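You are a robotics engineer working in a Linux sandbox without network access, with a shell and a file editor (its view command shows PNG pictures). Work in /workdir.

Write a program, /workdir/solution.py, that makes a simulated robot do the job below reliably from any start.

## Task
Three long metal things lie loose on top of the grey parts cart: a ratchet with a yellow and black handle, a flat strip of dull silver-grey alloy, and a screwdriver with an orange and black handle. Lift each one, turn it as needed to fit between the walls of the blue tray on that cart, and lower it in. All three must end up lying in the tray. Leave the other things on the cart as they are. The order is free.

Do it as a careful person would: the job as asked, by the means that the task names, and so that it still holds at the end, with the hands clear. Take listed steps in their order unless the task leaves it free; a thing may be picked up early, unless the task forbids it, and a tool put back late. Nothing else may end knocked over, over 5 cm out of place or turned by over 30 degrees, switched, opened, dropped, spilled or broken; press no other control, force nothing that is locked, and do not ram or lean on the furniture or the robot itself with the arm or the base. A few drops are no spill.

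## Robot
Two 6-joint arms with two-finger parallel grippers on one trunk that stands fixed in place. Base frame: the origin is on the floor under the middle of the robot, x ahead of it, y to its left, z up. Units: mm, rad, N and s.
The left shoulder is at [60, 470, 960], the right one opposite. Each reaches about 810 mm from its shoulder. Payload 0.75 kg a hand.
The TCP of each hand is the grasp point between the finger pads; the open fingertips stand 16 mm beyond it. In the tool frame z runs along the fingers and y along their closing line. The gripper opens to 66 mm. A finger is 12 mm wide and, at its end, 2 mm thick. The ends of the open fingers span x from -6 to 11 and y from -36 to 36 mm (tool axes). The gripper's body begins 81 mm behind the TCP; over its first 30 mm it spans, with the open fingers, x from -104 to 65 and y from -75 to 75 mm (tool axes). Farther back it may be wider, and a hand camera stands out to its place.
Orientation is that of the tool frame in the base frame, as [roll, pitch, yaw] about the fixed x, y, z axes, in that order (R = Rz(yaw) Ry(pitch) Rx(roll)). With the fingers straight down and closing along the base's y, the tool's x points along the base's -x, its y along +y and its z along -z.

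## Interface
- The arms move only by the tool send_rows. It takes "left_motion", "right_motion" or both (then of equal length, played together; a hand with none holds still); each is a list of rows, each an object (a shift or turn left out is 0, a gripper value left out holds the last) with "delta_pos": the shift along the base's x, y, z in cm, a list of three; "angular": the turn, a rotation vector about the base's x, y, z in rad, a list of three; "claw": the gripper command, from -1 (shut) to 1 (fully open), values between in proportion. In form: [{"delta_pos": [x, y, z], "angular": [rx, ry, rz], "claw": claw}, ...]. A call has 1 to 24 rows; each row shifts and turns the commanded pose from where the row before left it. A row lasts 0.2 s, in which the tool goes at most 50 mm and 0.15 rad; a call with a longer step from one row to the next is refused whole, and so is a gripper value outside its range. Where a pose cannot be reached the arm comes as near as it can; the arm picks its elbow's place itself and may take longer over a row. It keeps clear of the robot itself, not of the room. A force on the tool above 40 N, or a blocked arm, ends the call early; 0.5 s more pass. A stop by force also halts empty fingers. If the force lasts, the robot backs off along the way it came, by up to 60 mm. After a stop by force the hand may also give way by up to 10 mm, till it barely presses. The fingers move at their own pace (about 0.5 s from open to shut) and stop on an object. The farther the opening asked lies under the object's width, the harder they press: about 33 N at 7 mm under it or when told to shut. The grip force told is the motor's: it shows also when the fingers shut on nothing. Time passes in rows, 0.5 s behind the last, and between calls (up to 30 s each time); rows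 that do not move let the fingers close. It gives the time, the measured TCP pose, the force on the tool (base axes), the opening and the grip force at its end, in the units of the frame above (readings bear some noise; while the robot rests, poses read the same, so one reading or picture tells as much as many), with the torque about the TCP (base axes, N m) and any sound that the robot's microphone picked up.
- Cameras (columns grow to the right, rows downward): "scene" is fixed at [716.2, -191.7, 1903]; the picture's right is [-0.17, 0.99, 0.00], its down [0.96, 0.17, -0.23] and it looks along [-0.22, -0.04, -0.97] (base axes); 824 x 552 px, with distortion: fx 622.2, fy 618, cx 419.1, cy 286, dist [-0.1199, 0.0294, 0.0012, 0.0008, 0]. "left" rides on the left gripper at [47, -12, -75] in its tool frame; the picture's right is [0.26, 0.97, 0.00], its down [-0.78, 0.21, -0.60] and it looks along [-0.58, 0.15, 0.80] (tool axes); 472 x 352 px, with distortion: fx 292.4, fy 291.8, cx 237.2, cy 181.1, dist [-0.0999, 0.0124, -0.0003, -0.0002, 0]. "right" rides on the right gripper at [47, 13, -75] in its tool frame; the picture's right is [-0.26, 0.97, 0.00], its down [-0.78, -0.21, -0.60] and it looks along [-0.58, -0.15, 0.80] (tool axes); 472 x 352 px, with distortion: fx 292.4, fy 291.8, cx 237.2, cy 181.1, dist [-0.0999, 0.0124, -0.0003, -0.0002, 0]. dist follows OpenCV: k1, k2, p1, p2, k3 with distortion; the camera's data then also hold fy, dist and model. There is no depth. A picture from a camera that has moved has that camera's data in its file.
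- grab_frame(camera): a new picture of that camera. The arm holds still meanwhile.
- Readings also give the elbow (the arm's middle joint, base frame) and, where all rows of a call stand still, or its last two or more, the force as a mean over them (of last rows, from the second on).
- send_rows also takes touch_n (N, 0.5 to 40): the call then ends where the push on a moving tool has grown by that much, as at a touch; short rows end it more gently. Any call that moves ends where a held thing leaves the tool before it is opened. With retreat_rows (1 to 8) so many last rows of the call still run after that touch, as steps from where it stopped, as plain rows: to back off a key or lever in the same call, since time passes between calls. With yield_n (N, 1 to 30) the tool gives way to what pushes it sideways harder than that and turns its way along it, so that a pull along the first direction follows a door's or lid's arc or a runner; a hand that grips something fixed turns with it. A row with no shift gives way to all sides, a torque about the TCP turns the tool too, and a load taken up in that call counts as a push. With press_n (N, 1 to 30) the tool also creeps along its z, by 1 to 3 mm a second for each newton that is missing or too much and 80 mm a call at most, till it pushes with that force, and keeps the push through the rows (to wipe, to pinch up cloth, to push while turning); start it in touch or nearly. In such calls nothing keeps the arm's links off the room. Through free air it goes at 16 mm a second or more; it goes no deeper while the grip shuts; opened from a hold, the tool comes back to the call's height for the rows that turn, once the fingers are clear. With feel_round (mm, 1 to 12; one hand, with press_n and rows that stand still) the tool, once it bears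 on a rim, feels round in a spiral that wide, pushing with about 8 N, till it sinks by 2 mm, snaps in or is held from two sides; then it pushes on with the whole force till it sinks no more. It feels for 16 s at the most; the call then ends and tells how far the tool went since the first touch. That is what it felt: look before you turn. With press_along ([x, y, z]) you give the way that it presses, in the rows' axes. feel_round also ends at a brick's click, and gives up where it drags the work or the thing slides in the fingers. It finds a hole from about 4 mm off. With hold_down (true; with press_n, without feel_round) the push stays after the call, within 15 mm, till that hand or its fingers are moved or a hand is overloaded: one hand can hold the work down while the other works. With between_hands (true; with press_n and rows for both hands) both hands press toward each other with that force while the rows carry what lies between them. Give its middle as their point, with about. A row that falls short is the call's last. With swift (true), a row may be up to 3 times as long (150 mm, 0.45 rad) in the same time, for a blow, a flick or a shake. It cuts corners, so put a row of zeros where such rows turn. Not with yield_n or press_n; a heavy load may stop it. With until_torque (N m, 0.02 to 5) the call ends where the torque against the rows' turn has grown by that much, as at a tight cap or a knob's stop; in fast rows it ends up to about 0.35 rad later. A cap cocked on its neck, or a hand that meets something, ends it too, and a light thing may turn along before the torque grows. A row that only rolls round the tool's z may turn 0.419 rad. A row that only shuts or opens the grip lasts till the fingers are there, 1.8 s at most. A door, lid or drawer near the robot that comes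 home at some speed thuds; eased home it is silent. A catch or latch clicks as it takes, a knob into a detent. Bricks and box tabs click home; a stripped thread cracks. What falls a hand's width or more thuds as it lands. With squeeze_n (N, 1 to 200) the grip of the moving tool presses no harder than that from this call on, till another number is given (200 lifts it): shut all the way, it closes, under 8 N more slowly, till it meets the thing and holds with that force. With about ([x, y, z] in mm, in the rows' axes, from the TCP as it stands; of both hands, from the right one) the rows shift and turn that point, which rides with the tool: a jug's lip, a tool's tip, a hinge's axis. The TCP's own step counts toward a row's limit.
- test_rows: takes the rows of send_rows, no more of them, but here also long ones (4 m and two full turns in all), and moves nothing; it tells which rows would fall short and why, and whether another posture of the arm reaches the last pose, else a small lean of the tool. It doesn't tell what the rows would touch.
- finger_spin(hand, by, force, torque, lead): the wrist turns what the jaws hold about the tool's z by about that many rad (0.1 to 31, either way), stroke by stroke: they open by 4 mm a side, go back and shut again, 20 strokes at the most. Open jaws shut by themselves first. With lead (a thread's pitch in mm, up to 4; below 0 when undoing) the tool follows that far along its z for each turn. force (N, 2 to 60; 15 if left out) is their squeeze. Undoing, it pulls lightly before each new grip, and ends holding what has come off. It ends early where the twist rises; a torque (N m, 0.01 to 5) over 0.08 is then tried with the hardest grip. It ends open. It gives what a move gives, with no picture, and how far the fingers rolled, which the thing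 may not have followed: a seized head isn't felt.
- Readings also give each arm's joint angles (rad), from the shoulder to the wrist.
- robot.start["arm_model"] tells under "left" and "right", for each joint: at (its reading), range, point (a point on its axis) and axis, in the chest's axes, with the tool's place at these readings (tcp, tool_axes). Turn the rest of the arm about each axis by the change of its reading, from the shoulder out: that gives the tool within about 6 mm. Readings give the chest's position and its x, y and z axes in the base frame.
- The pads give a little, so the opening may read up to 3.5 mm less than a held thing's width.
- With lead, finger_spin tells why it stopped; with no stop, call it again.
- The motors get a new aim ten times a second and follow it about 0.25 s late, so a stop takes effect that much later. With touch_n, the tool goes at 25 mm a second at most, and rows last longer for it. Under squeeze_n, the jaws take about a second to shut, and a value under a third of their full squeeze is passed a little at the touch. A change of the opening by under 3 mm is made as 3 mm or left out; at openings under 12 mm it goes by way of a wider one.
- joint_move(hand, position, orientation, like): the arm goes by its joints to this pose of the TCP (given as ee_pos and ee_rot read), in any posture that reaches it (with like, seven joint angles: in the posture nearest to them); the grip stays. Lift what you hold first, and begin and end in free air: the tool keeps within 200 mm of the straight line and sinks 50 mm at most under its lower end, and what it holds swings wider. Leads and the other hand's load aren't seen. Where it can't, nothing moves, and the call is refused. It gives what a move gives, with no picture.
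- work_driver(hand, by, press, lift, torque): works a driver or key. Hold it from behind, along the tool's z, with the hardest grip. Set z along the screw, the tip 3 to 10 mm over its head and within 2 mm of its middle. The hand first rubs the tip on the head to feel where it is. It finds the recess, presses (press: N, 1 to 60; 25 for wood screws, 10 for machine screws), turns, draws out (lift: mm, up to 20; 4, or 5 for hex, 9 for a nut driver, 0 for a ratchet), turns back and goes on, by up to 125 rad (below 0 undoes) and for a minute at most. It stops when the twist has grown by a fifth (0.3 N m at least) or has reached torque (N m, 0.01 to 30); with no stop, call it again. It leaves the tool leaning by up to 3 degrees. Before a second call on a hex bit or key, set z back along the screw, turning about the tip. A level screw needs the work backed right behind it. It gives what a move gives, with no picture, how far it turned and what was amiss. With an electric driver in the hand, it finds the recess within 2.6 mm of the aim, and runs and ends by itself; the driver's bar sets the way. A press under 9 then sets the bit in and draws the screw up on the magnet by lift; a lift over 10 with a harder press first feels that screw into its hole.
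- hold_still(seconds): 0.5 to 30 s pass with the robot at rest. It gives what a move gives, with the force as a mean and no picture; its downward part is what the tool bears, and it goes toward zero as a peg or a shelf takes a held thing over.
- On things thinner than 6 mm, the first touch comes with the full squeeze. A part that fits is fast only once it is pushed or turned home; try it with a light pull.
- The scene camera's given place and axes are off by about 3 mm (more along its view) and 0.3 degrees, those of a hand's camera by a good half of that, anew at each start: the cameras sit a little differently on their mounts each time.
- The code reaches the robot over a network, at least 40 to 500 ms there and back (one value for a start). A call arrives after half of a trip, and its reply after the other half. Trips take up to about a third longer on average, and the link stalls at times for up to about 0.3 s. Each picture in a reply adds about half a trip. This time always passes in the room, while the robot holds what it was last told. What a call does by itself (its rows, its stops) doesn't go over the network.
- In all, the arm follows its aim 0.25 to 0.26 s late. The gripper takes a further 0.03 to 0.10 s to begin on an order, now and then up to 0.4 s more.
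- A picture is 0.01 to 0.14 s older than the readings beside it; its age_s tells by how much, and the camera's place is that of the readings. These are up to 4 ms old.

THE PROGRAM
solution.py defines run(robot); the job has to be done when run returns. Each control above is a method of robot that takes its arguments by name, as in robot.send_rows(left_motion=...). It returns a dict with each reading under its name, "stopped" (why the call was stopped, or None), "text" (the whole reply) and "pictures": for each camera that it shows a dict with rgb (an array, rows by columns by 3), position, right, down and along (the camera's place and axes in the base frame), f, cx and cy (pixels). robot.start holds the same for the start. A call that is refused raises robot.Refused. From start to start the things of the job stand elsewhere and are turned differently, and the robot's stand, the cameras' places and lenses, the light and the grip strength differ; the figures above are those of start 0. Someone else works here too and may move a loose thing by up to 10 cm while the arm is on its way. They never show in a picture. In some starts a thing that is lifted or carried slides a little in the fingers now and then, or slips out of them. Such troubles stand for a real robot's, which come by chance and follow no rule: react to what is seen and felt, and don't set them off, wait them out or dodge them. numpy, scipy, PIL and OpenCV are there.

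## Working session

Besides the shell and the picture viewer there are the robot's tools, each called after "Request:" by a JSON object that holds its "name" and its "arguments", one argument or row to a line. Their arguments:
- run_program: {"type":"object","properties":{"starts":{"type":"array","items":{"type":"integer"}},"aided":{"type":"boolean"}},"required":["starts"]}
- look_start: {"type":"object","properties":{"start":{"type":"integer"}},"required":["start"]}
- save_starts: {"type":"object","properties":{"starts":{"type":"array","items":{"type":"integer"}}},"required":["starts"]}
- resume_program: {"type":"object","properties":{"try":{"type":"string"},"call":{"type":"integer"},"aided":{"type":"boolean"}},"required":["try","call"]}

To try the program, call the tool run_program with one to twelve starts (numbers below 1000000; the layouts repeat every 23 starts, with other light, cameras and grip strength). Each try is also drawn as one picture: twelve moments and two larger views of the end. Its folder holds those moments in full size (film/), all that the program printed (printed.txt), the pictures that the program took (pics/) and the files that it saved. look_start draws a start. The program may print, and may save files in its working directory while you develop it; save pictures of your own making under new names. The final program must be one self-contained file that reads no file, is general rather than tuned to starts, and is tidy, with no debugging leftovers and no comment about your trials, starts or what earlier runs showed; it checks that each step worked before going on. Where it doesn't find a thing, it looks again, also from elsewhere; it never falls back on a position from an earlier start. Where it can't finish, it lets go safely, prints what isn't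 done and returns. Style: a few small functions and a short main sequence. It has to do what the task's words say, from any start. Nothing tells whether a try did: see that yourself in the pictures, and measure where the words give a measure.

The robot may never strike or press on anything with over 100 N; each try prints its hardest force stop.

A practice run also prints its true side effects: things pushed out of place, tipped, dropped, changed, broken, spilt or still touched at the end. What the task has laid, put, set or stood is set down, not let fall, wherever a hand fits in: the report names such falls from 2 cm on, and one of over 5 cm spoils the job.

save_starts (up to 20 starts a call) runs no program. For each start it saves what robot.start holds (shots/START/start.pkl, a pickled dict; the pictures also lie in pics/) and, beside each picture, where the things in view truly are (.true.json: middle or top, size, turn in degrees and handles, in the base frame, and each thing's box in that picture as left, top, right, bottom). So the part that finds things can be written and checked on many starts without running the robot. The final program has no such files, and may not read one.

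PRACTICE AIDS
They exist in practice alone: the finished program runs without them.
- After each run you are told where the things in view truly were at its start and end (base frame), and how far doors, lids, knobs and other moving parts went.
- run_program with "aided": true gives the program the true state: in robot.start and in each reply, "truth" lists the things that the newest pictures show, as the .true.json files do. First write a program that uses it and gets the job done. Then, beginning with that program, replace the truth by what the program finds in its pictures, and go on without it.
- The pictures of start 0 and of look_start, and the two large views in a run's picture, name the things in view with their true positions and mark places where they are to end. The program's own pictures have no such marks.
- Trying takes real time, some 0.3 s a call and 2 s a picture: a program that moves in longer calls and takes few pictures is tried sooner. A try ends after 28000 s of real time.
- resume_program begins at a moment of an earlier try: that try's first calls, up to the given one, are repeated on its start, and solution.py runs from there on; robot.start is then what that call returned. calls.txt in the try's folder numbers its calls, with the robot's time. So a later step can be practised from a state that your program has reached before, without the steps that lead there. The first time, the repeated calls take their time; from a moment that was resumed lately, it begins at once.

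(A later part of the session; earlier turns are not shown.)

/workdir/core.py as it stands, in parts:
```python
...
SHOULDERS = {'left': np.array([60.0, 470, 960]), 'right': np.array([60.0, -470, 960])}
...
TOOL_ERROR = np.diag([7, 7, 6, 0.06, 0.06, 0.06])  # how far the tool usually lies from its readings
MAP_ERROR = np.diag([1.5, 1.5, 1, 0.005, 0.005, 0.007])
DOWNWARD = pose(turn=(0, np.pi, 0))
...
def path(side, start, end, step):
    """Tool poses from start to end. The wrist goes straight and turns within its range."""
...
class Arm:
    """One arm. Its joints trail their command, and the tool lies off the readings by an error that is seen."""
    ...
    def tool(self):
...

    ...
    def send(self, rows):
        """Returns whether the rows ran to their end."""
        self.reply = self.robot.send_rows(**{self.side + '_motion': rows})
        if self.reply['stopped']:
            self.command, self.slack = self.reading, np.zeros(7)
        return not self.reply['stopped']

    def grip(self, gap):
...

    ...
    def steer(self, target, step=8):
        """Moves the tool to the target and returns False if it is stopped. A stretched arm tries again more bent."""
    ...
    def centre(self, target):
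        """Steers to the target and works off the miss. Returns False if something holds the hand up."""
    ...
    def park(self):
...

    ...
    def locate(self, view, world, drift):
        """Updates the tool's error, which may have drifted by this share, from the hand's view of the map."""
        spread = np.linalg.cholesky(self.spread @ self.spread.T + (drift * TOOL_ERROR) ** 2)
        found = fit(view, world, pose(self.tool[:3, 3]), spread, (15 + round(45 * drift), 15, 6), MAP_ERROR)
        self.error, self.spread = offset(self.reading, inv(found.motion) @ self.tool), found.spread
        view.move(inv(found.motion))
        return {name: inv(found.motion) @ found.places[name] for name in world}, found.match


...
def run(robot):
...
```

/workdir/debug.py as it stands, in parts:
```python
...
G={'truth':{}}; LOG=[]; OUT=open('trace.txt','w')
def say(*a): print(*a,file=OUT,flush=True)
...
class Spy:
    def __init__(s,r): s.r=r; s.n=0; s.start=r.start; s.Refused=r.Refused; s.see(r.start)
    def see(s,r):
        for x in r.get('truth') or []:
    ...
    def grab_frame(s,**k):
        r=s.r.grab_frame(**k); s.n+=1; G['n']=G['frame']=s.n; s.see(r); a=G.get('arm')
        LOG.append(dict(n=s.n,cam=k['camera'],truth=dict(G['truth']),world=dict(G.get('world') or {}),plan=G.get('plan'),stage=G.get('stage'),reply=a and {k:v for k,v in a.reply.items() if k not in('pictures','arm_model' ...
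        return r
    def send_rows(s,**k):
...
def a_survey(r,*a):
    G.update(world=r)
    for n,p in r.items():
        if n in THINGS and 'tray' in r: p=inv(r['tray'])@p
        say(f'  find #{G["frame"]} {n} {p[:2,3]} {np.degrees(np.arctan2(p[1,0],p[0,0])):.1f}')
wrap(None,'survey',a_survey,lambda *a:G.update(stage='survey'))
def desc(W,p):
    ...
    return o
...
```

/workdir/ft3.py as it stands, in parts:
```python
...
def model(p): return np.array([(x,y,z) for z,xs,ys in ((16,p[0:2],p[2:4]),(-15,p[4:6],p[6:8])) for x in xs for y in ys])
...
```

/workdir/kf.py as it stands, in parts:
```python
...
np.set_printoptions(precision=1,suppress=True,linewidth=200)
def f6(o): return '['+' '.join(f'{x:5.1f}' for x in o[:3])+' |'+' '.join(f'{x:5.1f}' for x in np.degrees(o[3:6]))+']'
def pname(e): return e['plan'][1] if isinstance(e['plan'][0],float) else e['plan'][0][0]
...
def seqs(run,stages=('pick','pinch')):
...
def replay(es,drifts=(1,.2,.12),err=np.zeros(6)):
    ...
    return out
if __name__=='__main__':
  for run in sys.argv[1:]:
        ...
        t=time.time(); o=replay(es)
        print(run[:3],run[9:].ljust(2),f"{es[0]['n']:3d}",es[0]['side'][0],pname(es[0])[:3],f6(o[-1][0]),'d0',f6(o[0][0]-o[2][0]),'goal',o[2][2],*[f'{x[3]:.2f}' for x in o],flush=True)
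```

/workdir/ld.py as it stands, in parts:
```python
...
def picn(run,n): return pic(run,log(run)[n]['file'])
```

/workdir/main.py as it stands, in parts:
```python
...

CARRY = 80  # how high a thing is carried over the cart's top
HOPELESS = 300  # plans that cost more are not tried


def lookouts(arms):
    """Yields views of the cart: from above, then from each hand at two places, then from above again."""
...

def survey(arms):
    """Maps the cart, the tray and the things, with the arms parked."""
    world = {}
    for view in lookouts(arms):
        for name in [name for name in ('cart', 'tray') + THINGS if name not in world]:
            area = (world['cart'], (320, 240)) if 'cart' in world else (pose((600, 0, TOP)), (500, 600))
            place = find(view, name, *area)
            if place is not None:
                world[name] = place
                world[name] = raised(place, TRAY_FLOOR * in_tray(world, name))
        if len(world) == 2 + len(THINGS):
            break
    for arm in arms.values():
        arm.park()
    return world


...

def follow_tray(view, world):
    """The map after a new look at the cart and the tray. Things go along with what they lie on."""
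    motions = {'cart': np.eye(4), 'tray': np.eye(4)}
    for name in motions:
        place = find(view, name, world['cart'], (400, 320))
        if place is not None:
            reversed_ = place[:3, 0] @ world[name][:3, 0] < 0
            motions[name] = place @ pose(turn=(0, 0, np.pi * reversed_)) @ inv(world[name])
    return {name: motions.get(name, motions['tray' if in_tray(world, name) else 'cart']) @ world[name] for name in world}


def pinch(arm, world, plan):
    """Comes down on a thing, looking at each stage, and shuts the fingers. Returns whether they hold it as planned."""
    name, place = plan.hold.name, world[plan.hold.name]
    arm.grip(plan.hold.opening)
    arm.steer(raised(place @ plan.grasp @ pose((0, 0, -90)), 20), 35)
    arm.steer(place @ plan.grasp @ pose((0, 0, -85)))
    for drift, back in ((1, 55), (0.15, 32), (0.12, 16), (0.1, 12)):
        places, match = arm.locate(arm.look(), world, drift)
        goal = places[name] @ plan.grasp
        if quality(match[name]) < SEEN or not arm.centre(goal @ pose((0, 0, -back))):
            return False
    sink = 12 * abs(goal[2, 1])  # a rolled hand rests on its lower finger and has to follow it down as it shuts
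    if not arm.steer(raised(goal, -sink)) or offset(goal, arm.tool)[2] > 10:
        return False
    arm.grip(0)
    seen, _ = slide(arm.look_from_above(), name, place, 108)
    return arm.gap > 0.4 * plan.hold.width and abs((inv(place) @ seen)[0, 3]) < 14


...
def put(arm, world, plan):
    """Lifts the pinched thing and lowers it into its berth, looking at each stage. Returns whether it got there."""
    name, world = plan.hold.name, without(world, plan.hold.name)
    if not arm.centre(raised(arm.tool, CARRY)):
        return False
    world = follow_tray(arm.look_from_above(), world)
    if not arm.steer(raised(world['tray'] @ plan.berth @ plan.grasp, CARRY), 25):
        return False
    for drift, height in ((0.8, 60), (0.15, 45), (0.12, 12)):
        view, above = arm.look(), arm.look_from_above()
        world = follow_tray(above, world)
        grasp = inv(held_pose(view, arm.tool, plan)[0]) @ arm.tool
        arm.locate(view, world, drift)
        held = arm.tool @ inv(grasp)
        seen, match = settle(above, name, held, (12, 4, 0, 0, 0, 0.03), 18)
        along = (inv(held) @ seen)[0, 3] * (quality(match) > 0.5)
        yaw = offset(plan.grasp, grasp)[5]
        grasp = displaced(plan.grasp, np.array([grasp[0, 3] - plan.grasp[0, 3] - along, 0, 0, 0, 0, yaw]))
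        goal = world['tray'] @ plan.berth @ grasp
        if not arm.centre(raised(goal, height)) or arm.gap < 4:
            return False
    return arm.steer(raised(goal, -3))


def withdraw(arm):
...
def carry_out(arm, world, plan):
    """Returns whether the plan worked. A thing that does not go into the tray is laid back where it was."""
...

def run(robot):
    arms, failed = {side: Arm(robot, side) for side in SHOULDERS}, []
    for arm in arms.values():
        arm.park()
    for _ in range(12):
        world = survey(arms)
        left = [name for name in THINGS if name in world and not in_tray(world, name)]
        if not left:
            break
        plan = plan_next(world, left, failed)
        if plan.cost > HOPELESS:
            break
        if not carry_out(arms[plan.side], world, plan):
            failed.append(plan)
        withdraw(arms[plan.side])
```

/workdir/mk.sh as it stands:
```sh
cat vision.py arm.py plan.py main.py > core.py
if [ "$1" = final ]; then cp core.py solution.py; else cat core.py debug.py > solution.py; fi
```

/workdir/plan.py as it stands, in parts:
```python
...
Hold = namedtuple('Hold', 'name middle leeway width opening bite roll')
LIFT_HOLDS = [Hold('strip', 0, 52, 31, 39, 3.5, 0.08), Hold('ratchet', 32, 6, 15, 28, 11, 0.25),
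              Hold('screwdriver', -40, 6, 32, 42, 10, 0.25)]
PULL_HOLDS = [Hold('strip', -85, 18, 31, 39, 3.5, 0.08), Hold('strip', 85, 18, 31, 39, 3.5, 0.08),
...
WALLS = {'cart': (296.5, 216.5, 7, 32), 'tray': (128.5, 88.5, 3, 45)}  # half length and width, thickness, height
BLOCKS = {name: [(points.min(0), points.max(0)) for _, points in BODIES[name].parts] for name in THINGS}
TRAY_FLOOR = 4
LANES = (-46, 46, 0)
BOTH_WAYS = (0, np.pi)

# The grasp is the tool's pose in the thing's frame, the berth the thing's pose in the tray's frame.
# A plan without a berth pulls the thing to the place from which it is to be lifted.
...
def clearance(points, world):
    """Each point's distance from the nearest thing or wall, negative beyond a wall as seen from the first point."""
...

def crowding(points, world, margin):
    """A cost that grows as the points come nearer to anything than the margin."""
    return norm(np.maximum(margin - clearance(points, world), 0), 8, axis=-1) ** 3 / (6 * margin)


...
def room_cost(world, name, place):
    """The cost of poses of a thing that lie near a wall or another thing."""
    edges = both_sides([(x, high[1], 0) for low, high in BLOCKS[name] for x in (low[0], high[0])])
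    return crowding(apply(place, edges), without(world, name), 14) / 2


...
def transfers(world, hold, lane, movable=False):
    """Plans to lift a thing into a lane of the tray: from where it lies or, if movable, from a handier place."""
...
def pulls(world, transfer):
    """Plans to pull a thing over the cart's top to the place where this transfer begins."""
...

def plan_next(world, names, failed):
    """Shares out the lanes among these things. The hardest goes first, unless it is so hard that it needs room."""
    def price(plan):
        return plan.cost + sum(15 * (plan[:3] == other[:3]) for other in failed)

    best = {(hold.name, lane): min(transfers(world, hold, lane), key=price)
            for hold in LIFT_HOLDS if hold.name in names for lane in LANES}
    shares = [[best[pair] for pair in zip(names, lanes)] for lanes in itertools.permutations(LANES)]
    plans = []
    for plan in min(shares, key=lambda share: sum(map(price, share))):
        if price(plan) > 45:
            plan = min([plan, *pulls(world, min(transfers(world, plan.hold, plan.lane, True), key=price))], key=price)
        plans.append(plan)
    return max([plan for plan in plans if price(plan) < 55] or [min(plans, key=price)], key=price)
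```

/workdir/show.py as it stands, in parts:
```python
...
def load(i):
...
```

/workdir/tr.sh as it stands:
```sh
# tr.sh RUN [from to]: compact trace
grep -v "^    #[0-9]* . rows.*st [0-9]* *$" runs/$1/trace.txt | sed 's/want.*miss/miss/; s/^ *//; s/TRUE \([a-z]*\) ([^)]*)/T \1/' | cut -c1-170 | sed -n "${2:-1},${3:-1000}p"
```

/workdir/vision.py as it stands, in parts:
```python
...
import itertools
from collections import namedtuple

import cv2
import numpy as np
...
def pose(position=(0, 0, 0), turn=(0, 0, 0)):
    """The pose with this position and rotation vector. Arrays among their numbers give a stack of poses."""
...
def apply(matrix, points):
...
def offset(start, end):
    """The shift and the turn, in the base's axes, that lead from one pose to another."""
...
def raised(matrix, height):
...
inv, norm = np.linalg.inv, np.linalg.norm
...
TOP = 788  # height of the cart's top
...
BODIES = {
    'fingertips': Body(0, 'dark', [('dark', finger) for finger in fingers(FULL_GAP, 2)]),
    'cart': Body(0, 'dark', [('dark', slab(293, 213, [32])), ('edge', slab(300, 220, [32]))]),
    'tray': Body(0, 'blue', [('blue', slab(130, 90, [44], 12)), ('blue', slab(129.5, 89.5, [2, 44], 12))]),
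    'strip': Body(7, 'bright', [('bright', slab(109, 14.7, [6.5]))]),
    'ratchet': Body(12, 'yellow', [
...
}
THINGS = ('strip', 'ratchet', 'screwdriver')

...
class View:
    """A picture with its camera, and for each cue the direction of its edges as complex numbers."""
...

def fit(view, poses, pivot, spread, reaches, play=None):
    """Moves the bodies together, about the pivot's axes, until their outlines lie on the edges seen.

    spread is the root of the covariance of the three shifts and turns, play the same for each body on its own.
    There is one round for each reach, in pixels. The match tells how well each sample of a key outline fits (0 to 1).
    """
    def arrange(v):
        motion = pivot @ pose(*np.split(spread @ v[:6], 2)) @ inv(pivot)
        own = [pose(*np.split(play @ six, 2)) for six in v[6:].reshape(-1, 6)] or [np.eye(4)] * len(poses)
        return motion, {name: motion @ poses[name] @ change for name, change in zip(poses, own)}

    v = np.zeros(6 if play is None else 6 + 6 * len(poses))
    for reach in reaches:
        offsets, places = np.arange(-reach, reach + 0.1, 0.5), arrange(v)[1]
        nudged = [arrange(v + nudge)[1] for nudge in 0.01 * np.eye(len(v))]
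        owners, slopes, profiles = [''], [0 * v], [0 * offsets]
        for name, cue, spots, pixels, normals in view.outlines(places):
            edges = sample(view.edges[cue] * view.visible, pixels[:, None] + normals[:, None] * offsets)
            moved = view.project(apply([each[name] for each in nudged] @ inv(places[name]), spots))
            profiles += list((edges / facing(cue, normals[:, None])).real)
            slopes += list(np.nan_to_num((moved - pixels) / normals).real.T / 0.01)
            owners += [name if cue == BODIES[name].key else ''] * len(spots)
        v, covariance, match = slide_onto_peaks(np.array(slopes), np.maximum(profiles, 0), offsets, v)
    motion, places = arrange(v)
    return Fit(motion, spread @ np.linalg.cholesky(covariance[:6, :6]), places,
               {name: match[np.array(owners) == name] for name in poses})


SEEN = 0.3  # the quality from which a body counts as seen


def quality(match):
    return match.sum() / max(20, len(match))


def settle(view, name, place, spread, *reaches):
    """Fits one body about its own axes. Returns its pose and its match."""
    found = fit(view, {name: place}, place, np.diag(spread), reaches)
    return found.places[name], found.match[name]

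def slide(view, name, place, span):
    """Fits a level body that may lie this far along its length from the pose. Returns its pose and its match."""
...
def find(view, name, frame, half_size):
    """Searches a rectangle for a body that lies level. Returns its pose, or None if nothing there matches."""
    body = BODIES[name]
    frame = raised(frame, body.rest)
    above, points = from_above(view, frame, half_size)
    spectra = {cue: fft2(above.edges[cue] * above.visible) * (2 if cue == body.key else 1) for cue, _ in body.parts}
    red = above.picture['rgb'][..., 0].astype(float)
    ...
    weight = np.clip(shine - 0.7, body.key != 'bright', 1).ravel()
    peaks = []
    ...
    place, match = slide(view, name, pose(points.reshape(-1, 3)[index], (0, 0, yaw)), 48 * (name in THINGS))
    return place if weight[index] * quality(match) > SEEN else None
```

```bash
cd /workdir && export OMP_NUM_THREADS=1 && cat > ed.py <<'E'
def sub(f,old,new):
    s=open(f).read(); assert s.count(old)==1,(f,old,s.count(old)); open(f,'w').write(s.replace(old,new))
def between(f,a,b,new):
    s=open(f).read(); i=s.index(a); j=s.index(b,i) if b else len(s); open(f,'w').write(s[:i]+new+s[j:])
E
python - <<'E'
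from ed import *
sub('plan.py',"Hold('strip', 0, 52,","Hold('strip', 0, 64,")
sub('vision.py',"own = [pose(*np.split(play @ six, 2)) for six in v[6:].reshape(-1, 6)] or [np.eye(4)] * len(poses)",
 "own = [pose(*np.split(play * six, 2)) for play, six in zip(plays, v[6:].reshape(-1, 6))] or [np.eye(4)]")
sub('vision.py',"reaches, play=None):","reaches, plays=()):")
sub('vision.py',"v = np.zeros(6 if play is None else 6 + 6 * len(poses))","v = np.zeros(6 + 6 * len(plays))")
sub('vision.py',"shifts and turns, play the same for each body on its own.","shifts and turns. Several bodies each have a play of their own.")
sub('arm.py',"MAP_ERROR = np.diag([1.5, 1.5, 1, 0.005, 0.005, 0.007])","MAP_ERROR = np.array([1.5, 1.5, 1, 0.005, 0.005, 0.007])  # it is larger for what can roll, and for what leans")
sub('arm.py',"""        found = fit(view, world, pose(self.tool[:3, 3]), spread, (15 + round(45 * drift), 15, 6), MAP_ERROR)
""","""        plays = [MAP_ERROR * (1 + 1.5 * (name in ROUND) + 15 * abs(place[2, 0])) for name, place in world.items()]
        found = fit(view, world, pose(self.tool[:3, 3]), spread, (15 + round(45 * drift), 15, 6), plays)
""")
sub('vision.py',"THINGS = ('strip', 'ratchet', 'screwdriver')","ROUND = ('ratchet', 'screwdriver')\nTHINGS = ('strip',) + ROUND")
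E
sh mk.sh
cat > kf3.py <<'E'
"""replay pinch sequences with fresh surveys"""
import sys,warnings; warnings.simplefilter('ignore')
from kf import *
import core
from multiprocessing import Pool
def fresh(run,n):
    f=f'/tmp/w_{run}_{n}.pkl'
    if os.path.exists(f): return pickle.load(open(f,'rb'))
    k=max(k for k,e in log(run).items() if k<n and e['stage']=='survey' and e['cam']=='scene')
    v=View(picn(run,k)); F={'cart':find(v,'cart',pose((600,0,TOP)),(500,600))}
    for m in ('tray',)+THINGS: F[m]=find(v,m,F['cart'],(320,240))
    pickle.dump(F,open(f,'wb')); return F
def job(run):
    for es in seqs(run):
        if pname(es[0])=='strip': continue
        es[0]['world']=fresh(run,es[0]['n']); row=f"{run[9:]:2s} {es[0]['n']:3d} {es[0]['side'][0]} {pname(es[0])[:3]}"
        for R_ in ((),('ratchet','screwdriver')):
            core.ROUND=R_; o=replay(es,(1,.15,.12,.1)); row+=' | '+' '.join(f'{x:5.1f}' for x in o[-1][2])+' q '+' '.join(f'{x[3]:.2f}'[1:] for x in o)
        print(row,flush=True)
if __name__=='__main__': Pool(2).map(job,[d[5:] for p in sys.argv[1:] for d in sorted(glob.glob(f'runs/{p}*'))],1)
E
time python kf3.py 014
```

```text
24  43 r scr |   0.6   1.0  17.3 q .66 .69 .65 .66 |  -1.0   0.8  18.5 q .70 .72 .68 .68
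23  41 l scr |  -0.6  -0.4  14.7 q .69 .69 .69 .70 |  -0.2  -0.5  14.5 q .70 .70 .68 .70
24  79 r rat |  -0.7  -4.3  86.0 q .58 |  -0.8  -4.3  86.7 q .62
23  75 r rat |  -0.0   1.1  15.8 q .62 .59 .62 .58 |  -0.0   1.1  15.8 q .64 .68 .64 .61
24  88 r rat |  -0.4   1.6  14.7 q .58 .57 .51 .52 |   2.7   1.5  13.2 q .59 .59 .56 .53
25   7 r rat |   0.9  -1.1  16.2 q .58 .56 .55 .54 |   4.3  -0.3  13.6 q .59 .61 .55 .49
26   7 l scr |  -0.5   0.5  18.0 q .74 .72 .69 .67 |  -0.7   0.7  18.6 q .72 .65 .64 .64
25  43 l scr |  -0.3   0.3  16.5 q .68 .62 .64 .64 |  -0.7   0.1  16.2 q .69 .62 .62 .65
26  28 l scr |  -0.4   0.4  16.6 q .76 .73 .71 .69 |  -0.4   0.4  16.7 q .71 .68 .73 .69
27  43 r scr |  -0.2   1.6  15.1 q .80 .73 .70 .69 |  -1.8   1.5  16.4 q .82 .67 .69 .69
26  49 l scr |   1.1  -1.2  14.3 q .79 .75 .70 .68 |   1.6  -1.2  14.2 q .82 .76 .73 .69
27  79 r rat |   1.0   2.3  15.9 q .65 .66 .62 .64 |   0.8   2.3  17.0 q .68 .71 .68 .64
26 128 l rat |   0.5   3.1  13.9 q .82 .76 .75 .64 |   0.0   3.5  15.5 q .83 .84 .84 .75
28   8 l rat |   1.2   0.7  13.8 q .50 .61 .57 .55 |   1.3   0.5  13.0 q .53 .58 .54 .53
29   7 l rat |   2.4  -0.4  10.6 q .71 .57 .55 .55 |   0.8  -0.2  13.2 q .69 .61 .59 .59
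28  29 l rat |   0.2   1.2  18.9 q .50 .58 .57 .56 |  -0.6   1.1  20.4 q .57 .59 .58 .59
28  51 r rat | -18.7   2.1  85.5 q .28 | -18.9   2.4  84.4 q .33
29  44 l scr |   0.7  -0.6  17.5 q .70 .66 .64 .64 |  -1.1   0.2  20.3 q .67 .69 .66 .64
28  60 r rat | -10.4   2.0  83.0 q .19 |  -2.8   1.8  77.3 q .08
28 103 l rat |   5.0  -4.8  88.0 q .00 |   5.8  -4.6  87.0 q .00
30  49 l scr |  -1.4  -0.0  15.9 q .74 .76 .76 .72 |  -1.9  -0.0  16.4 q .72 .76 .76 .74
30  85 r rat |   2.2   2.0  12.2 q .61 .60 .54 .54 |   2.1   1.9  12.4 q .65 .67 .60 .56
28 112 l rat |  -0.8  -1.2   5.1 q .49 .40 .37 .38 |  -1.2  -0.7   4.8 q .49 .41 .38 .39
31  45 l scr |  -0.7   1.0  14.3 q .79 .76 .77 .75 |  -1.2   1.0  14.6 q .77 .76 .78 .74
28 128 l scr |   0.5  -1.8  15.3 q .64 .60 .60 .64 |  -0.5  -0.9  18.1 q .60 .66 .64 .62
31  83 r rat |   2.9   6.1  91.9 q .12 |   3.5   5.6  91.3 q .13
28 168 l rat |   5.0   5.8   4.1 q .49 .39 .42 .38 |   1.4   6.5   7.5 q .49 .41 .37 .39
28 185 l rat |   4.1  -8.1  89.1 q .01 |   2.6  -2.4  89.1 q .00
31  91 r rat |   0.3  -0.3  15.1 q .63 .66 .64 .64 |   0.1  -0.4  16.2 q .66 .63 .69 .65
33  34 r scr |  -0.5   3.0  52.1 q .70 .01 |   0.3   3.5  51.2 q .68 .01
28 195 l rat |  -3.8   0.8  21.8 q .33 .31 .38 .39 |  -3.5   1.3  20.7 q .40 .43 .37 .41
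33  44 r scr |   6.7   4.8  89.3 q .00 |   5.8   4.8  91.3 q .00
28 215 l rat |   0.4  -0.6  16.7 q .52 .49 .48 .47 |   0.5  -0.7  16.8 q .56 .50 .50 .48
33  53 r scr |   1.0  -1.0  16.5 q .62 .65 .64 .57 |   1.6  -0.9  16.1 q .69 .65 .66 .60
37  24 r scr |  -0.3   1.9  19.2 q .62 .59 .59 .60 |  -0.4   1.9  19.3 q .67 .63 .60 .61
33  74 r rat |  -1.0  -1.5  17.2 q .59 .53 .51 .48 |  -2.0  -1.9  19.4 q .60 .54 .55 .50
37  67 r rat |   6.9   2.5   5.1 q .62 .55 .48 .43 |   3.4   1.5   9.2 q .59 .57 .48 .56
33 114 r scr |  -0.1  -1.4  15.2 q .65 .60 .60 .61 |  -0.0  -1.3  14.3 q .64 .60 .58 .59
43   7 r scr |  -2.4   3.8  20.0 q .69 .72 .70 .64 |  -2.0   3.8  19.8 q .58 .63 .70 .69
33 136 r scr |  -1.1   0.8  14.6 q .61 .65 .69 .64 |  -0.8   0.7  14.6 q .68 .75 .73 .70
43  81 r rat |   2.4   2.4  12.6 q .57 .68 .67 .62 |   2.2   2.3  13.1 q .63 .73 .68 .67
real	1m44.777s
user	3m23.877s
sys	0m0.363s
```

```bash
cd /workdir && for r in 31 24; do sh tr.sh 014_start$r | grep -B7 -A3 "pinch False" | grep -v miss | cut -c1-150; done; cat runs/01[034]*/trace.txt | grep -o "tra [0-9.]*/[0-9]*" | tr '/' ' ' | awk '$2<0.55' | sort -k2n | awk '{printf "%s/%s ",$2,$3}'
```

```text
find #79 ratchet [   2.8 -163.3] -179.7
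find #79 screwdriver [ 0.5 -4.1] 177.5
PLAN #79 ratch  10.8 r1 s  35 p -32 at  -6 -49 | st 551 tw   -5 r   6 c 23 | st 561 tw  -26 r   9 c  5
T ratchet uvz [148.1 -68.4  16. ] yaw -89.0 tilt 0 z 0.0..33.0
locate #83 err [3.7 0.1 14.3 | -1.8 2.7 -2.3] car 0.75/38 tra 0.68/78 rat 0.12/39
pinch False 83
find #87 cart [599.8 -37.3] 132.6
find #75 ratchet [  -1.7 -162.8] 178.8
find #75 screwdriver [-2.6 49.4] 1.6
PLAN #75 ratch   8.0 r1 s  32 p -19 at  -2 -52 | st 551 tw    6 r  12 c 19 | st 543 tw   -4 r  10 c  4
locate #79 err [-3.9 4.5 4.0 | -4.4 -2.0 7.5] car 0.67/46 tra 0.85/75 rat 0.62/59
pinch False 80
find #84 cart [ 624.9 -130.1] 135.5
0.01/12 0.02/20 0.03/108 0.15/62 0.16/6 0.17/113 0.19/5 0.25/6 0.27/206 0.31/40 0.31/67 0.32/63 0.36/125 0.37/142 0.37/148 0.38/12 0.38/34 0.39/10 0.40/41 0.42/81 0.44/10 0.46/66 0.47/10 0.47/144 0.48/109 0.48/114 0.48/39 0.49/49 0.50/126 0.50/19 0.50/56 0.51/106 0.51/114 0.52/12 0.52/13 0.53/120 0.54/105 0.54/106 0.54/110 0.54/56 
```

```bash
cd /workdir && export OMP_NUM_THREADS=1 && python - <<'E'
from ed import *
sub('vision.py',"ROUND = ('ratchet', 'screwdriver')\nTHINGS = ('strip',) + ROUND","THINGS = ('strip', 'ratchet', 'screwdriver')")
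sub('arm.py',"(1 + 1.5 * (name in ROUND) + 15 * abs(place[2, 0])) for name, place in world.items()]","(1 + 12 * abs(place[2, 0])) for place in world.values()]")
sub('arm.py',"it is larger for what can roll, and for what leans","larger for a thing that leans")
sub('arm.py',"""        self.reply = self.robot.send_rows(**{self.side + '_motion': rows})
""","""        try:
            self.reply = self.robot.send_rows(**{self.side + '_motion': rows})
        except self.robot.Refused:
            self.reply = {**self.reply, 'stopped': 'refused'}
""")
sub('vision.py',"""SEEN = 0.3  # the quality from which a body counts as seen


def quality(match):
    return match.sum() / max(20, len(match))
""","""def quality(match):
    return match.sum() / max(20, len(match))


def gone(match):
    \"\"\"Whether enough of a body's outline is in view to tell that it is not there.\"\"\"
    return len(match) > 25 and quality(match) < 0.2
""")
sub('vision.py',"quality(match) > SEEN","quality(match) > 0.3")
sub('plan.py',"[(x, high[1], 0) for low","[(x, high[1], -20) for low")
sub('plan.py',"def crowding(","""def over_tray(world, points):
    return (abs(apply(inv(world['tray']), points))[:, :2] < (131, 91)).all()


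def in_tray(world, name):
    return name in world and all(over_tray(world, apply(world[name], part)) for _, part in BODIES[name].parts)


def rested(world, name, place):
    \"\"\"How a thing seen at this place lies: level, or leaning on the walls and things that it crosses.\"\"\"
    balance = next(hold.middle for hold in LIFT_HOLDS if hold.name == name)
    middle = apply(place, [(balance, 0, 0)])
    floor, yaw = TOP + TRAY_FLOOR * over_tray(world, middle), np.arctan2(place[1, 0], place[0, 0])
    level = pose((*middle[0, :2], floor + BODIES[name].rest), (0, 0, yaw)) @ pose((-balance, 0, 0))
    keel = [(x, 0, 1 - high[2]) for low, high in BLOCKS[name] for x in np.arange(low[0], high[0], 2)]
    if clearance(apply(level, [(balance, 0, 0)] + keel), world).min() > -8:
        return level
    lift, pitch = np.mgrid[0:50:2, -0.5:0.51:0.02].reshape(2, -1)
    places = level @ pose((balance, 0, lift), (0, pitch, 0)) @ pose((-balance, 0, 0))
    points = apply(places, keel)[:, :, None]
    blocked = np.minimum(clearance(points, world), points[..., 2] - floor).min((1, 2)) < 0
    return places[np.argmin(lift + abs(pitch) + 100 * blocked)]


def crowding(""")
between('plan.py',"def plan_next",None,'''def best_plan(world, names, failed):
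    """Shares out the lanes among these things. The hardest goes first, unless it is so hard that it needs room."""
    def cheapest(plans):
        """What has failed before costs more, above all if the thing still lies there."""
        return min((plan._replace(cost=plan.cost + sum(5 + 10 * (norm(plan.place - other.place) < 12)
                                                       for other in failed if other[:3] == plan[:3]))
                    for plan in plans), key=cost)

    cost = attrgetter('cost')
    best = {(hold.name, lane): cheapest(transfers(world, hold, lane))
            for hold in LIFT_HOLDS if hold.name in names for lane in LANES}
    shares = [[best[pair] for pair in zip(names, lanes)] for lanes in itertools.permutations(LANES)]
    plans = []
    for plan in min(shares, key=lambda share: sum(map(cost, share))):
        if plan.cost > 45:
            plan = min(plan, cheapest(pulls(world, cheapest(transfers(world, plan.hold, plan.lane, True)))), key=cost)
        plans.append(plan)
    return max([plan for plan in plans if plan.cost < HARD] or [min(plans, key=cost)], key=cost)


def plan_next(world, done, failed):
    """The next plan, or None. What has slipped into the tray or onto something goes first, the topmost before all."""
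    left = [name for name in world if name in THINGS and name not in done]
    level = [name for name in left if world[name][2, 3] < TOP + BODIES[name].rest + 1]
    for names in filter(None, [[name] for name in reversed(left) if name not in level] + [level]):
        plan = best_plan(world, names, failed)
        if plan.cost < (HARD if in_tray(world, plan.hold.name) else HOPELESS):
            return plan
    return None
''')
sub('plan.py',"BOTH_WAYS = (0, np.pi)\n","BOTH_WAYS = (0, np.pi)\nHARD, HOPELESS = 55, 300  # costs of plans\n")
sub('vision.py',"from collections import namedtuple\n","from collections import namedtuple\nfrom operator import attrgetter\n")
sub('main.py',"""CARRY = 80  # how high a thing is carried over the cart's top
HOPELESS = 300  # plans that cost more are not tried
""","""CARRY = 84  # how high a thing is carried over the cart's top
MAX_ATTEMPTS = 16
""")
between('main.py',"def survey","def follow_tray",'''def survey(arms, order):
    """Maps the cart, the tray and the things. A thing may lie on those that come before it in this order."""
    world = {}
    for view in lookouts(arms):
        for name in [name for name in [*WALLS, *order] if name not in world]:
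            area = (world['cart'], (320, 240)) if world else (pose((600, 0, TOP)), (500, 600))
            place = find(view, name, *area)
            if place is None and name in WALLS:
                break
            if place is not None and name in THINGS:
                place = rested(world, name, slide(view, name, rested(world, name, place), 0)[0])
            if place is not None:
                world[name] = place
        if all(name in world for name in order):
            break
    for arm in arms.values():
        arm.park()
    return world


''')
between('main.py',"        if quality(match[name]) < SEEN","    seen, _ = slide","""        if gone(match[name]) or gone(match['tray']) or not arm.centre(goal @ pose((0, 0, -back))):
            return False
    # A rolled hand rests on its lower finger and has to follow it down as it shuts.
    for sink, gap in ((0, plan.hold.width + 3), (2 + 8 * abs(goal[2, 1]), 0)):
        if not arm.steer(raised(goal, -sink)) or offset(goal, arm.tool)[2] > 10:
            return False
        arm.grip(gap)
""")
sub('main.py',"        arm.locate(view, world, drift)\n","        if gone(arm.locate(view, world, drift)[1]['tray']):\n            return False\n")
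sub('main.py',"""        if not arm.centre(raised(goal, height)) or""","""        miss = offset(goal, arm.tool)
        if norm(miss[:2]) > 12:
            arm.steer(raised(goal, miss[2]))
        if not arm.centre(raised(goal, height)) or""")
between('main.py',"def run(",None,'''def run(robot):
    arms = {side: Arm(robot, side) for side in SHOULDERS}
    order, done, failed = list(THINGS), set(), []
    for arm in arms.values():
        arm.park()
    world = survey(arms, order)
    for _ in range(MAX_ATTEMPTS):
        plan = plan_next(world, done, failed)
        if plan is None:
            break
        if not carry_out(arms[plan.side], world, plan):
            failed.append(plan)
        elif plan.berth is not None:
            done.add(plan.hold.name)
        withdraw(arms[plan.side])
        order.sort(key=lambda name: name == plan.hold.name)
        world = survey(arms, order)
        done = {name for name in done if in_tray(world, name)}
    for name in THINGS:
        if not in_tray(world, name):
            print(f"Not done: the {name} {'is not in the tray' if name in world else 'was not found'}.")
''')
sub('debug.py',"""say(f'  find #{G["frame"]} {n} {p[:2,3]} {np.degrees(np.arctan2(p[1,0],p[0,0])):.1f}')""","""say(f'  find #{G["frame"]} {n} {p[:3,3]} {np.degrees(np.arctan2(p[1,0],p[0,0])):.1f} pitch {np.degrees(np.arcsin(p[2,0])):.0f}')""")
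E
sh mk.sh; cat > sv.py <<'E'
"""sv.py RUN n last: survey + plan on a logged frame"""
import sys,time; from t6 import *
import core
exec(open('desc.py').read()); np.set_printoptions(precision=1,suppress=True)
run,n,last=sys.argv[1:4]; n=int(n); core.lookouts=lambda a:[View(picn(run,n))]
t=time.time(); W=survey({},sorted(THINGS,key=lambda k:k==last)); print(time.time()-t)
for k,p in W.items(): print(k,p[:3,3],round(np.degrees(np.arcsin(p[2,0]))),log(run)[n]['truth'].get(k))
t=time.time(); print(desc(W,plan_next(W,set(sys.argv[4:]),[])),time.time()-t)
E
python sv.py 014_start33 30 strip; python sv.py 014_start33 109 ratchet; python sv.py 014_start28 46 ratchet
```

```text
2.9688894748687744
cart [671.4 -84.7 788. ] 0 None
tray [534.9  49.1 788. ] 0 (538.0, 52.0, 811.0, -45.0, 0, 788.0, 833.0)
ratchet [652.2 -62.7 800. ] 0 (651.0, -60.0, 804.0, -135.0, 0, 788.0, 821.0)
screwdriver [ 439.6 -104.6  803. ] 0 (443.0, -100.0, 803.0, -45.0, 0, 788.0, 819.0)
strip [607.7  77.3 825. ] 11 (610.0, 80.0, 825.0, 9.0, 14, 792.0, 859.0)
strip  11.9 l0 s -34 p  21 at   2   2 | st 558 tw   71 r -10 c 25 | st 554 tw  117 r -24 c 10 1.2166037559509277
2.8872792720794678
cart [671.4 -84.7 788. ] 0 None
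tray [537.3  49.6 788. ] 0 (540.0, 53.0, 811.0, -45.0, 0, 788.0, 833.0)
strip [610.   78.7 825. ] 13 (612.0, 82.0, 825.0, 10.0, 15, 792.0, 859.0)
screwdriver [ 545.1 -181.   803. ] 0 (545.0, -180.0, 803.0, -41.0, 22, 783.0, 824.0)
ratchet [568.9  25.  826.8] -16 (568.0, 26.0, 832.0, -135.0, 14, 791.0, 872.0)
ratch  21.3 r1 s  35 p -26 at -12  49 | st 542 tw    8 r  -1 c  5 | st 568 tw    4 r -18 c  7 1.10007905960083
2.749030351638794
cart [616.1  25.6 788. ] 0 None
tray [476.  165.5 788. ] 0 (480.0, 171.0, 811.0, -46.0, 0, 788.0, 833.0)
strip [630.9 256.1 795. ] 0 (635.0, 261.0, 795.0, -44.0, 0, 788.0, 802.0)
screwdriver [385.    5.8 803. ] 0 (390.0, 11.0, 803.0, -44.0, 0, 788.0, 819.0)
ratchet [611.1  34.1 800. ] 0 (615.0, 36.0, 801.0, -135.0, 126, 776.0, 825.0)
ratch  32.0 r1 s  47 p -42 PULL  14 -20 | st 567 tw    1 r  -0 c 20 | st 553 tw   -4 r  -0 c 18 4.131691217422485
```

Request:
{"name": "resume_program", "arguments": {
  "try": "014_start33",
  "call": 29,
  "aided": true
}}

```text
start 33: the program crashed; ended at 52 s after 0 calls; force stops 0; side effects: dull trim was dropped, not set down; dull alloy trim strip was let fall 5 cm into its place; picture: runs/016_start33/film.png
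truly, at the start (base frame, mm): ratchet middle [651.0, -60.0, 804.0], turned -135.0 degrees; parts tray middle [538.0, 53.0, 811.0], turned -45.0 degrees; dull alloy trim strip middle [689.0, 149.0, 795.0], turned -45.0 degrees; cross screwdriver middle [443.0, -100.0, 803.0], turned -45.0 degrees
truly, at the end (base frame, mm): ratchet middle [651.0, -60.0, 804.0], turned -135.0 degrees; parts tray middle [538.0, 52.0, 811.0], turned -45.0 degrees; dull alloy trim strip middle [610.0, 79.0, 825.0], turned 10.0 degrees; cross screwdriver middle [443.0, -100.0, 803.0], turned -45.0 degrees
Traceback (most recent call last):
  File "solution.py", line 868, in run
    try: run_(Spy(robot))
         ~~~~^^^^^^^^^^^^
  File "solution.py", line 781, in run
    arms = {side: Arm(robot, side) for side in SHOULDERS}
                  ~~~^^^^^^^^^^^^^
  File "solution.py", line 395, in __init__
    view = View(robot.start['pictures'][side])
                ~~~~~~~~~~~~~~~~~~~~~~~^^^^^^
KeyError: 'left'
```

```bash
cd /workdir && export OMP_NUM_THREADS=1 && python - <<'E'
from ed import *
import pickle
m=pickle.load(open('shots/10/start.pkl','rb'))['arm_model']
open('model.py','w').write('MODEL='+repr(m)+'\n')
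sub('debug.py',"s.Refused=r.Refused; s.see(r.start)\n","""s.Refused=r.Refused; s.see(r.start); s.fill()
    def fill(s):
        if 'left' in s.start.get('pictures',{}): return
        o=[{'claw':1},{'claw':1}]; st=s.r.send_rows(left_motion=o,right_motion=o)
        s.start={'arm_model':MODEL,**st,'pictures':{c:s.r.grab_frame(camera=c)['pictures'][c] for c in ('left','right')}}
""")
sub('mk.sh','core.py debug.py','core.py model.py debug.py')
sub('ld.py',"[3:]):","[-len(L):]):")
E
sh mk.sh; python -c "import solution"
```

```text
(no output)
```

Request:
{"name": "resume_program", "arguments": {
  "try": "014_start33",
  "call": 29,
  "aided": true
}}

```text
start 33: the program crashed; ended at 408 s after 218 calls; force stops 0; side effects: none; picture: runs/017_start33/film.png
truly, at the start (base frame, mm): ratchet middle [651.0, -60.0, 804.0], turned -135.0 degrees; parts tray middle [538.0, 53.0, 811.0], turned -45.0 degrees; dull alloy trim strip middle [689.0, 149.0, 795.0], turned -45.0 degrees; cross screwdriver middle [443.0, -100.0, 803.0], turned -45.0 degrees
truly, at the end (base frame, mm): ratchet middle [570.0, 18.0, 808.0], turned -135.0 degrees; parts tray middle [538.0, 54.0, 811.0], turned -45.0 degrees; dull alloy trim strip middle [536.0, 54.0, 799.0], turned 47.0 degrees; cross screwdriver middle [489.0, 89.0, 805.0], turned 47.0 degrees
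PLAN #1 strip  12.1 l1 s -35 p  23 at  -1   3 | st 563 tw -106 r  -9 c 21 | st 554 tw  -60 r -25 c  9
PLAN #41 screw  38.1 r0 s -41 p  24 at  -9  47 | st 540 tw -111 r   0 c  0 | st 569 tw   -3 r  11 c  2
  put False 61
PLAN #65 ratch  15.3 r1 s  34 p -35 at  -3 -48 | st 566 tw    8 r  13 c 11 | st 557 tw   -7 r  10 c  4
  put False 86
PLAN #90 ratch  30.6 r1 s  34 p -34 at  -1 -49 | st 569 tw    6 r  12 c 13 | st 560 tw   -8 r   9 c  4
PLAN #131 screw  64.1 r0 s  58 p -10 PULL   4 -19 | st 490 tw  -65 r  21 c  4 | st 472 tw  -62 r  21 c  3
PLAN #155 screw  43.9 r0 s  45 p  -2 PULL  19  -2 | st 534 tw  -84 r   2 c  8 | st 534 tw  -81 r   2 c 10
PLAN #178 screw  41.6 r0 s -42 p  25 at -12  49 | st 520 tw -116 r   7 c  1 | st 569 tw   -0 r  16 c  3
Traceback (most recent call last):
  File "solution.py", line 873, in run
    try: run_(Spy(robot))
         ~~~~^^^^^^^^^^^^
  File "solution.py", line 787, in run
    plan = plan_next(world, done, failed)
  File "solution.py", line 817, in g
    if after: after(r,*a,**k)
              ~~~~~^^^^^^^^^^
  File "solution.py", line 869, in <lambda>
    wrap(None,'plan_next',lambda r,w,*n:(G.update(plan=(tuple(r.hold),)+r[1:]),both(f'PLAN #{G["n"]}',desc(w,r))))
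                                                              ^^^^^^
AttributeError: 'NoneType' object has no attribute 'hold'
```

```bash
cd /workdir && python - <<'E'
from ed import *
sub('debug.py',"lambda r,w,*n:(G.update(plan","lambda r,w,*n:r and (G.update(plan")
E
sh mk.sh; sh tr.sh 017_start33 | grep -v "^miss\|^find.*\(cart\|strip\)" | sed -n '8,105p' | cut -c1-165
```

```text
PLAN #1 strip  12.1 l1 s -35 p  23 at  -1   3 | st 563 tw -106 r  -9 c 21 | st 554 tw  -60 r -25 c  9
locate #6 err [-4.3 1.7 -3.0 | -1.8 -0.2 -1.3] car 0.88/27 tra 0.80/215 str 0.92/145 rat 0.68/39
locate #8 err [-4.4 1.4 -2.5 | -1.4 -0.4 -1.3] tra 0.82/133 str 0.91/176 rat 0.65/43
locate #11 err [-4.3 1.0 -2.1 | -1.4 -0.5 -1.3] tra 0.81/122 str 0.91/202 rat 0.54/41
locate #14 err [-4.3 0.9 -1.3 | -1.4 -0.5 -1.1] tra 0.82/128 str 0.90/223 rat 0.50/33
slide #22 strip -1.9
pinch True 22
T strip uvz [ 33.2  70.  121. ] yaw 55.0 tilt 14 z 88.0..155.0
T strip uvz [ -4.9  -2.1 104. ] yaw 90.0 tilt 13 z 92.0..117.0
inhand #28 [2.0 -1.2 -7.6 | 0.0 4.3 -1.3] 0.83
locate #28 err [-2.8 -1.7 -1.2 | -1.6 0.7 -1.8] car 0.79/27 tra 0.78/124 rat 0.56/48
scene fit [0.6 -2.1 -0.0 | -0.0 -0.0 -1.4] 0.82/73 at [ -2.8   4.5 105.2]
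T strip uvz [-6.4 -0.7 81. ] yaw 91.0 tilt 14 z 67.0..96.0
inhand #31 [0.7 -0.9 -7.5 | -0.0 3.7 -0.9] 0.81
locate #31 err [-1.7 0.3 -2.1 | -2.4 0.7 -2.3] car 0.00/1 tra 0.82/124 rat 0.53/53 scr 0.26/9
scene fit [-2.3 -2.2 -0.0 | 0.0 -0.0 -0.3] 0.87/70 at [-0.5  5.  80.8]
T strip uvz [-5.7  0.  66. ] yaw 91.0 tilt 13 z 50.0..82.0
inhand #34 [1.7 -1.0 -7.4 | 0.0 4.0 -1.1] 0.82
locate #34 err [-1.3 0.7 -2.2 | -2.6 1.0 -2.4] tra 0.82/107 rat 0.55/55 scr 0.05/2
scene fit [-1.7 -2.4 0.0 | 0.0 -0.0 -0.4] 0.86/70 at [ 0.2  4.7 65.6]
put True 36
T tray uvz [ 0.  0. 23.] yaw -45.0 tilt 0 z 0.0..45.0
T strip uvz [-0.7 -0.7 11. ] yaw 92.0 tilt 0 z 4.0..18.0
find #41 tray [533.2  50.9 788. ] 45.3 pitch 0
find #41 ratchet [   3.  -164.5   12. ] -180.0 pitch 0
find #41 screwdriver [-176.3  -42.8   15. ] -90.7 pitch 0
PLAN #41 screw  38.1 r0 s -41 p  24 at  -9  47 | st 540 tw -111 r   0 c  0 | st 569 tw   -3 r  11 c  2
locate #45 err [-2.9 -5.2 2.8 | -0.9 1.0 1.0] car 0.82/125 tra 0.57/58 scr 0.69/46 str 0.88/59
locate #49 err [-1.5 -6.3 1.3 | -1.0 0.9 0.8] car 0.78/130 tra 0.56/62 scr 0.68/84 str 0.82/71
locate #52 err [-0.9 -6.8 1.0 | -1.2 0.9 0.8] car 0.80/135 tra 0.59/63 scr 0.69/96 str 0.81/53
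locate #54 err [-0.8 -7.3 0.8 | -1.1 0.8 0.7] car 0.76/117 tra 0.62/47 scr 0.64/116 str 0.52/25
slide #60 screwdriver -0.5
pinch True 60
#61 r rows 17 z 80.2 slack [0. 0. 0. 0.] F [-2.5 -5.  -1. ] gap 0.0 st 552  stopped in row 13 (right hand): the held thing left the tool; the commanded pose is now t
put False 61
T screwdriver uvz [  33.2 -143.5   13. ] yaw 3.0 tilt 79 z -12.0..38.0
find #65 tray [533.3  51.1 788. ] 45.3 pitch 0
find #65 ratchet [   2.9 -164.5   12. ] -180.0 pitch 0
find #65 screwdriver [-147.9  -32.9   15. ] -91.3 pitch 0
PLAN #65 ratch  15.3 r1 s  34 p -35 at  -3 -48 | st 566 tw    8 r  13 c 11 | st 557 tw   -7 r  10 c  4
locate #69 err [-0.2 -5.8 -0.7 | -0.8 0.1 0.9] car 0.79/44 tra 0.56/71 rat 0.58/40
locate #72 err [-0.9 -6.8 0.0 | -0.9 0.2 1.2] car 0.82/39 tra 0.61/50 rat 0.56/58
locate #75 err [-1.7 -7.4 0.4 | -0.9 0.2 1.0] car 0.84/36 tra 0.63/38 rat 0.52/64
locate #77 err [-1.5 -7.2 0.4 | -1.1 0.3 0.9] car 0.85/37 tra 0.17/9 rat 0.51/71
slide #85 ratchet 1.2
pinch True 85
#86 r rows 14 z 92.6 slack [0. 0. 0. 0.] F [-5.  -3.7 -1.5] gap 0.0 st 579  stopped in row 14 (right hand): the held thing left the tool; the commanded pose is now t
put False 86
T ratchet uvz [171.8   0.7  16. ] yaw -92.0 tilt 0 z 0.0..33.0
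find #90 tray [533.3  51.1 788. ] 45.2 pitch 0
find #90 screwdriver [-147.9  -32.9   15. ] -91.3 pitch 0
find #90 ratchet [   1.9 -174.5   12. ] 177.7 pitch 0
PLAN #90 ratch  30.6 r1 s  34 p -34 at  -1 -49 | st 569 tw    6 r  12 c 13 | st 560 tw   -8 r   9 c  4
locate #94 err [3.5 -2.2 -0.5 | -1.1 0.3 0.9] car 0.79/45 tra 0.59/73 rat 0.58/42
locate #98 err [3.7 -2.7 -0.2 | -1.2 0.4 0.9] car 0.83/37 tra 0.64/36 rat 0.57/47
locate #101 err [3.2 -3.4 0.3 | -1.2 0.5 1.1] car 0.86/35 tra 0.59/27 rat 0.48/68
locate #103 err [2.6 -3.7 0.7 | -1.3 0.5 1.1] car 0.87/36 tra 0.02/2 rat 0.45/70
slide #109 ratchet -0.2
pinch True 109
T ratchet uvz [173.2   0.7 100. ] yaw -92.0 tilt 2 z 81.0..120.0
T ratchet uvz [ 43.8  -5.7 105. ] yaw -90.0 tilt 2 z 88.0..122.0
inhand #115 [-2.3 -0.2 3.4 | -0.0 -1.4 -0.6] 0.61
locate #115 err [1.8 -4.5 2.3 | -1.2 0.4 1.0] car 0.46/15 tra 0.08/3 str 0.85/72
scene fit [1.6 -0.0 -0.0 | 0.0 -0.0 -0.2] 0.41/33 at [ -4.6 -45.3 102.3]
T ratchet uvz [49.5 -1.4 79. ] yaw -90.0 tilt 2 z 61.0..97.0
inhand #120 [-2.1 -0.4 3.3 | -0.0 -1.7 -0.8] 0.57
locate #120 err [1.4 -4.5 3.0 | -1.6 0.5 1.0] car 0.18/5 tra 0.47/30 str 0.86/72
scene fit [1.0 0.2 0.0 | -0.0 -0.0 -0.2] 0.43/33 at [ -0.1 -51.   76.8]
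T ratchet uvz [48.8 -2.1 61. ] yaw -91.0 tilt 3 z 44.0..79.0
inhand #124 [-1.6 -0.3 3.4 | -0.0 -1.6 -0.9] 0.52
locate #124 err [0.6 -4.4 0.5 | -0.7 0.3 0.8] car 0.27/6 tra 0.50/140 str 0.88/73
scene fit [0.1 0.6 0.0 | 0.0 0.0 -0.1] 0.38/32 at [ -0.3 -50.3  56.9]
put True 127
T ratchet uvz [48.1 -1.4 20. ] yaw -91.0 tilt 0 z 4.0..37.0
find #131 tray [533.9  51.2 788. ] 45.2 pitch 0
find #131 screwdriver [-148.3  -32.5   15. ] -91.3 pitch 0
find #131 ratchet [ -1.2 -54.2  16. ] -177.9 pitch 0
PLAN #131 screw  64.1 r0 s  58 p -10 PULL   4 -19 | st 490 tw  -65 r  21 c  4 | st 472 tw  -62 r  21 c  3
locate #135 err [-1.4 -4.2 2.8 | -0.5 0.3 1.8] car 0.86/74 tra 0.72/160
locate #138 err [-1.8 -4.4 2.7 | -0.5 0.1 1.5] car 0.89/63 tra 0.68/176
locate #140 err [-1.8 -4.5 2.3 | -0.3 -0.0 1.5] car 0.87/45 tra 0.65/165
locate #142 err [-2.1 -4.1 1.4 | -0.3 0.0 1.4] car 0.88/21 tra 0.65/114
slide #150 screwdriver 0.4
pinch True 150
T screwdriver uvz [  38.9 -161.9   13. ] yaw 3.0 tilt 79 z -12.0..38.0
find #155 tray [533.9  51.1 788. ] 45.4 pitch 0
find #155 ratchet [ -1.1 -53.9  16. ] -178.0 pitch 0
find #155 screwdriver [-167.6  -37.3   15. ] -90.7 pitch 0
PLAN #155 screw  43.9 r0 s  45 p  -2 PULL  19  -2 | st 534 tw  -84 r   2 c  8 | st 534 tw  -81 r   2 c 10
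locate #159 err [-2.2 -5.3 2.0 | 0.1 1.2 1.4] car 0.91/94 tra 0.71/144
locate #162 err [-2.5 -5.1 2.1 | 0.2 1.3 1.2] car 0.88/85 tra 0.66/160 scr 0.00/3
locate #165 err [-3.3 -4.5 1.6 | 0.5 1.1 1.0] car 0.86/76 tra 0.53/75 scr 0.00/6
locate #167 err [-3.5 -4.5 1.4 | 0.7 1.0 0.8] car 0.86/69 tra 0.50/72 scr 0.00/17
T screwdriver uvz [  38.9 -160.5   13. ] yaw 4.0 tilt 81 z -12.0..38.0
slide #173 screwdriver 0.0
pinch True 173
T screwdriver uvz [  58.7 -164.8   13. ] yaw 4.0 tilt 79 z -12.0..38.0
find #178 tray [533.8  51.2 788. ] 45.3 pitch 0
```

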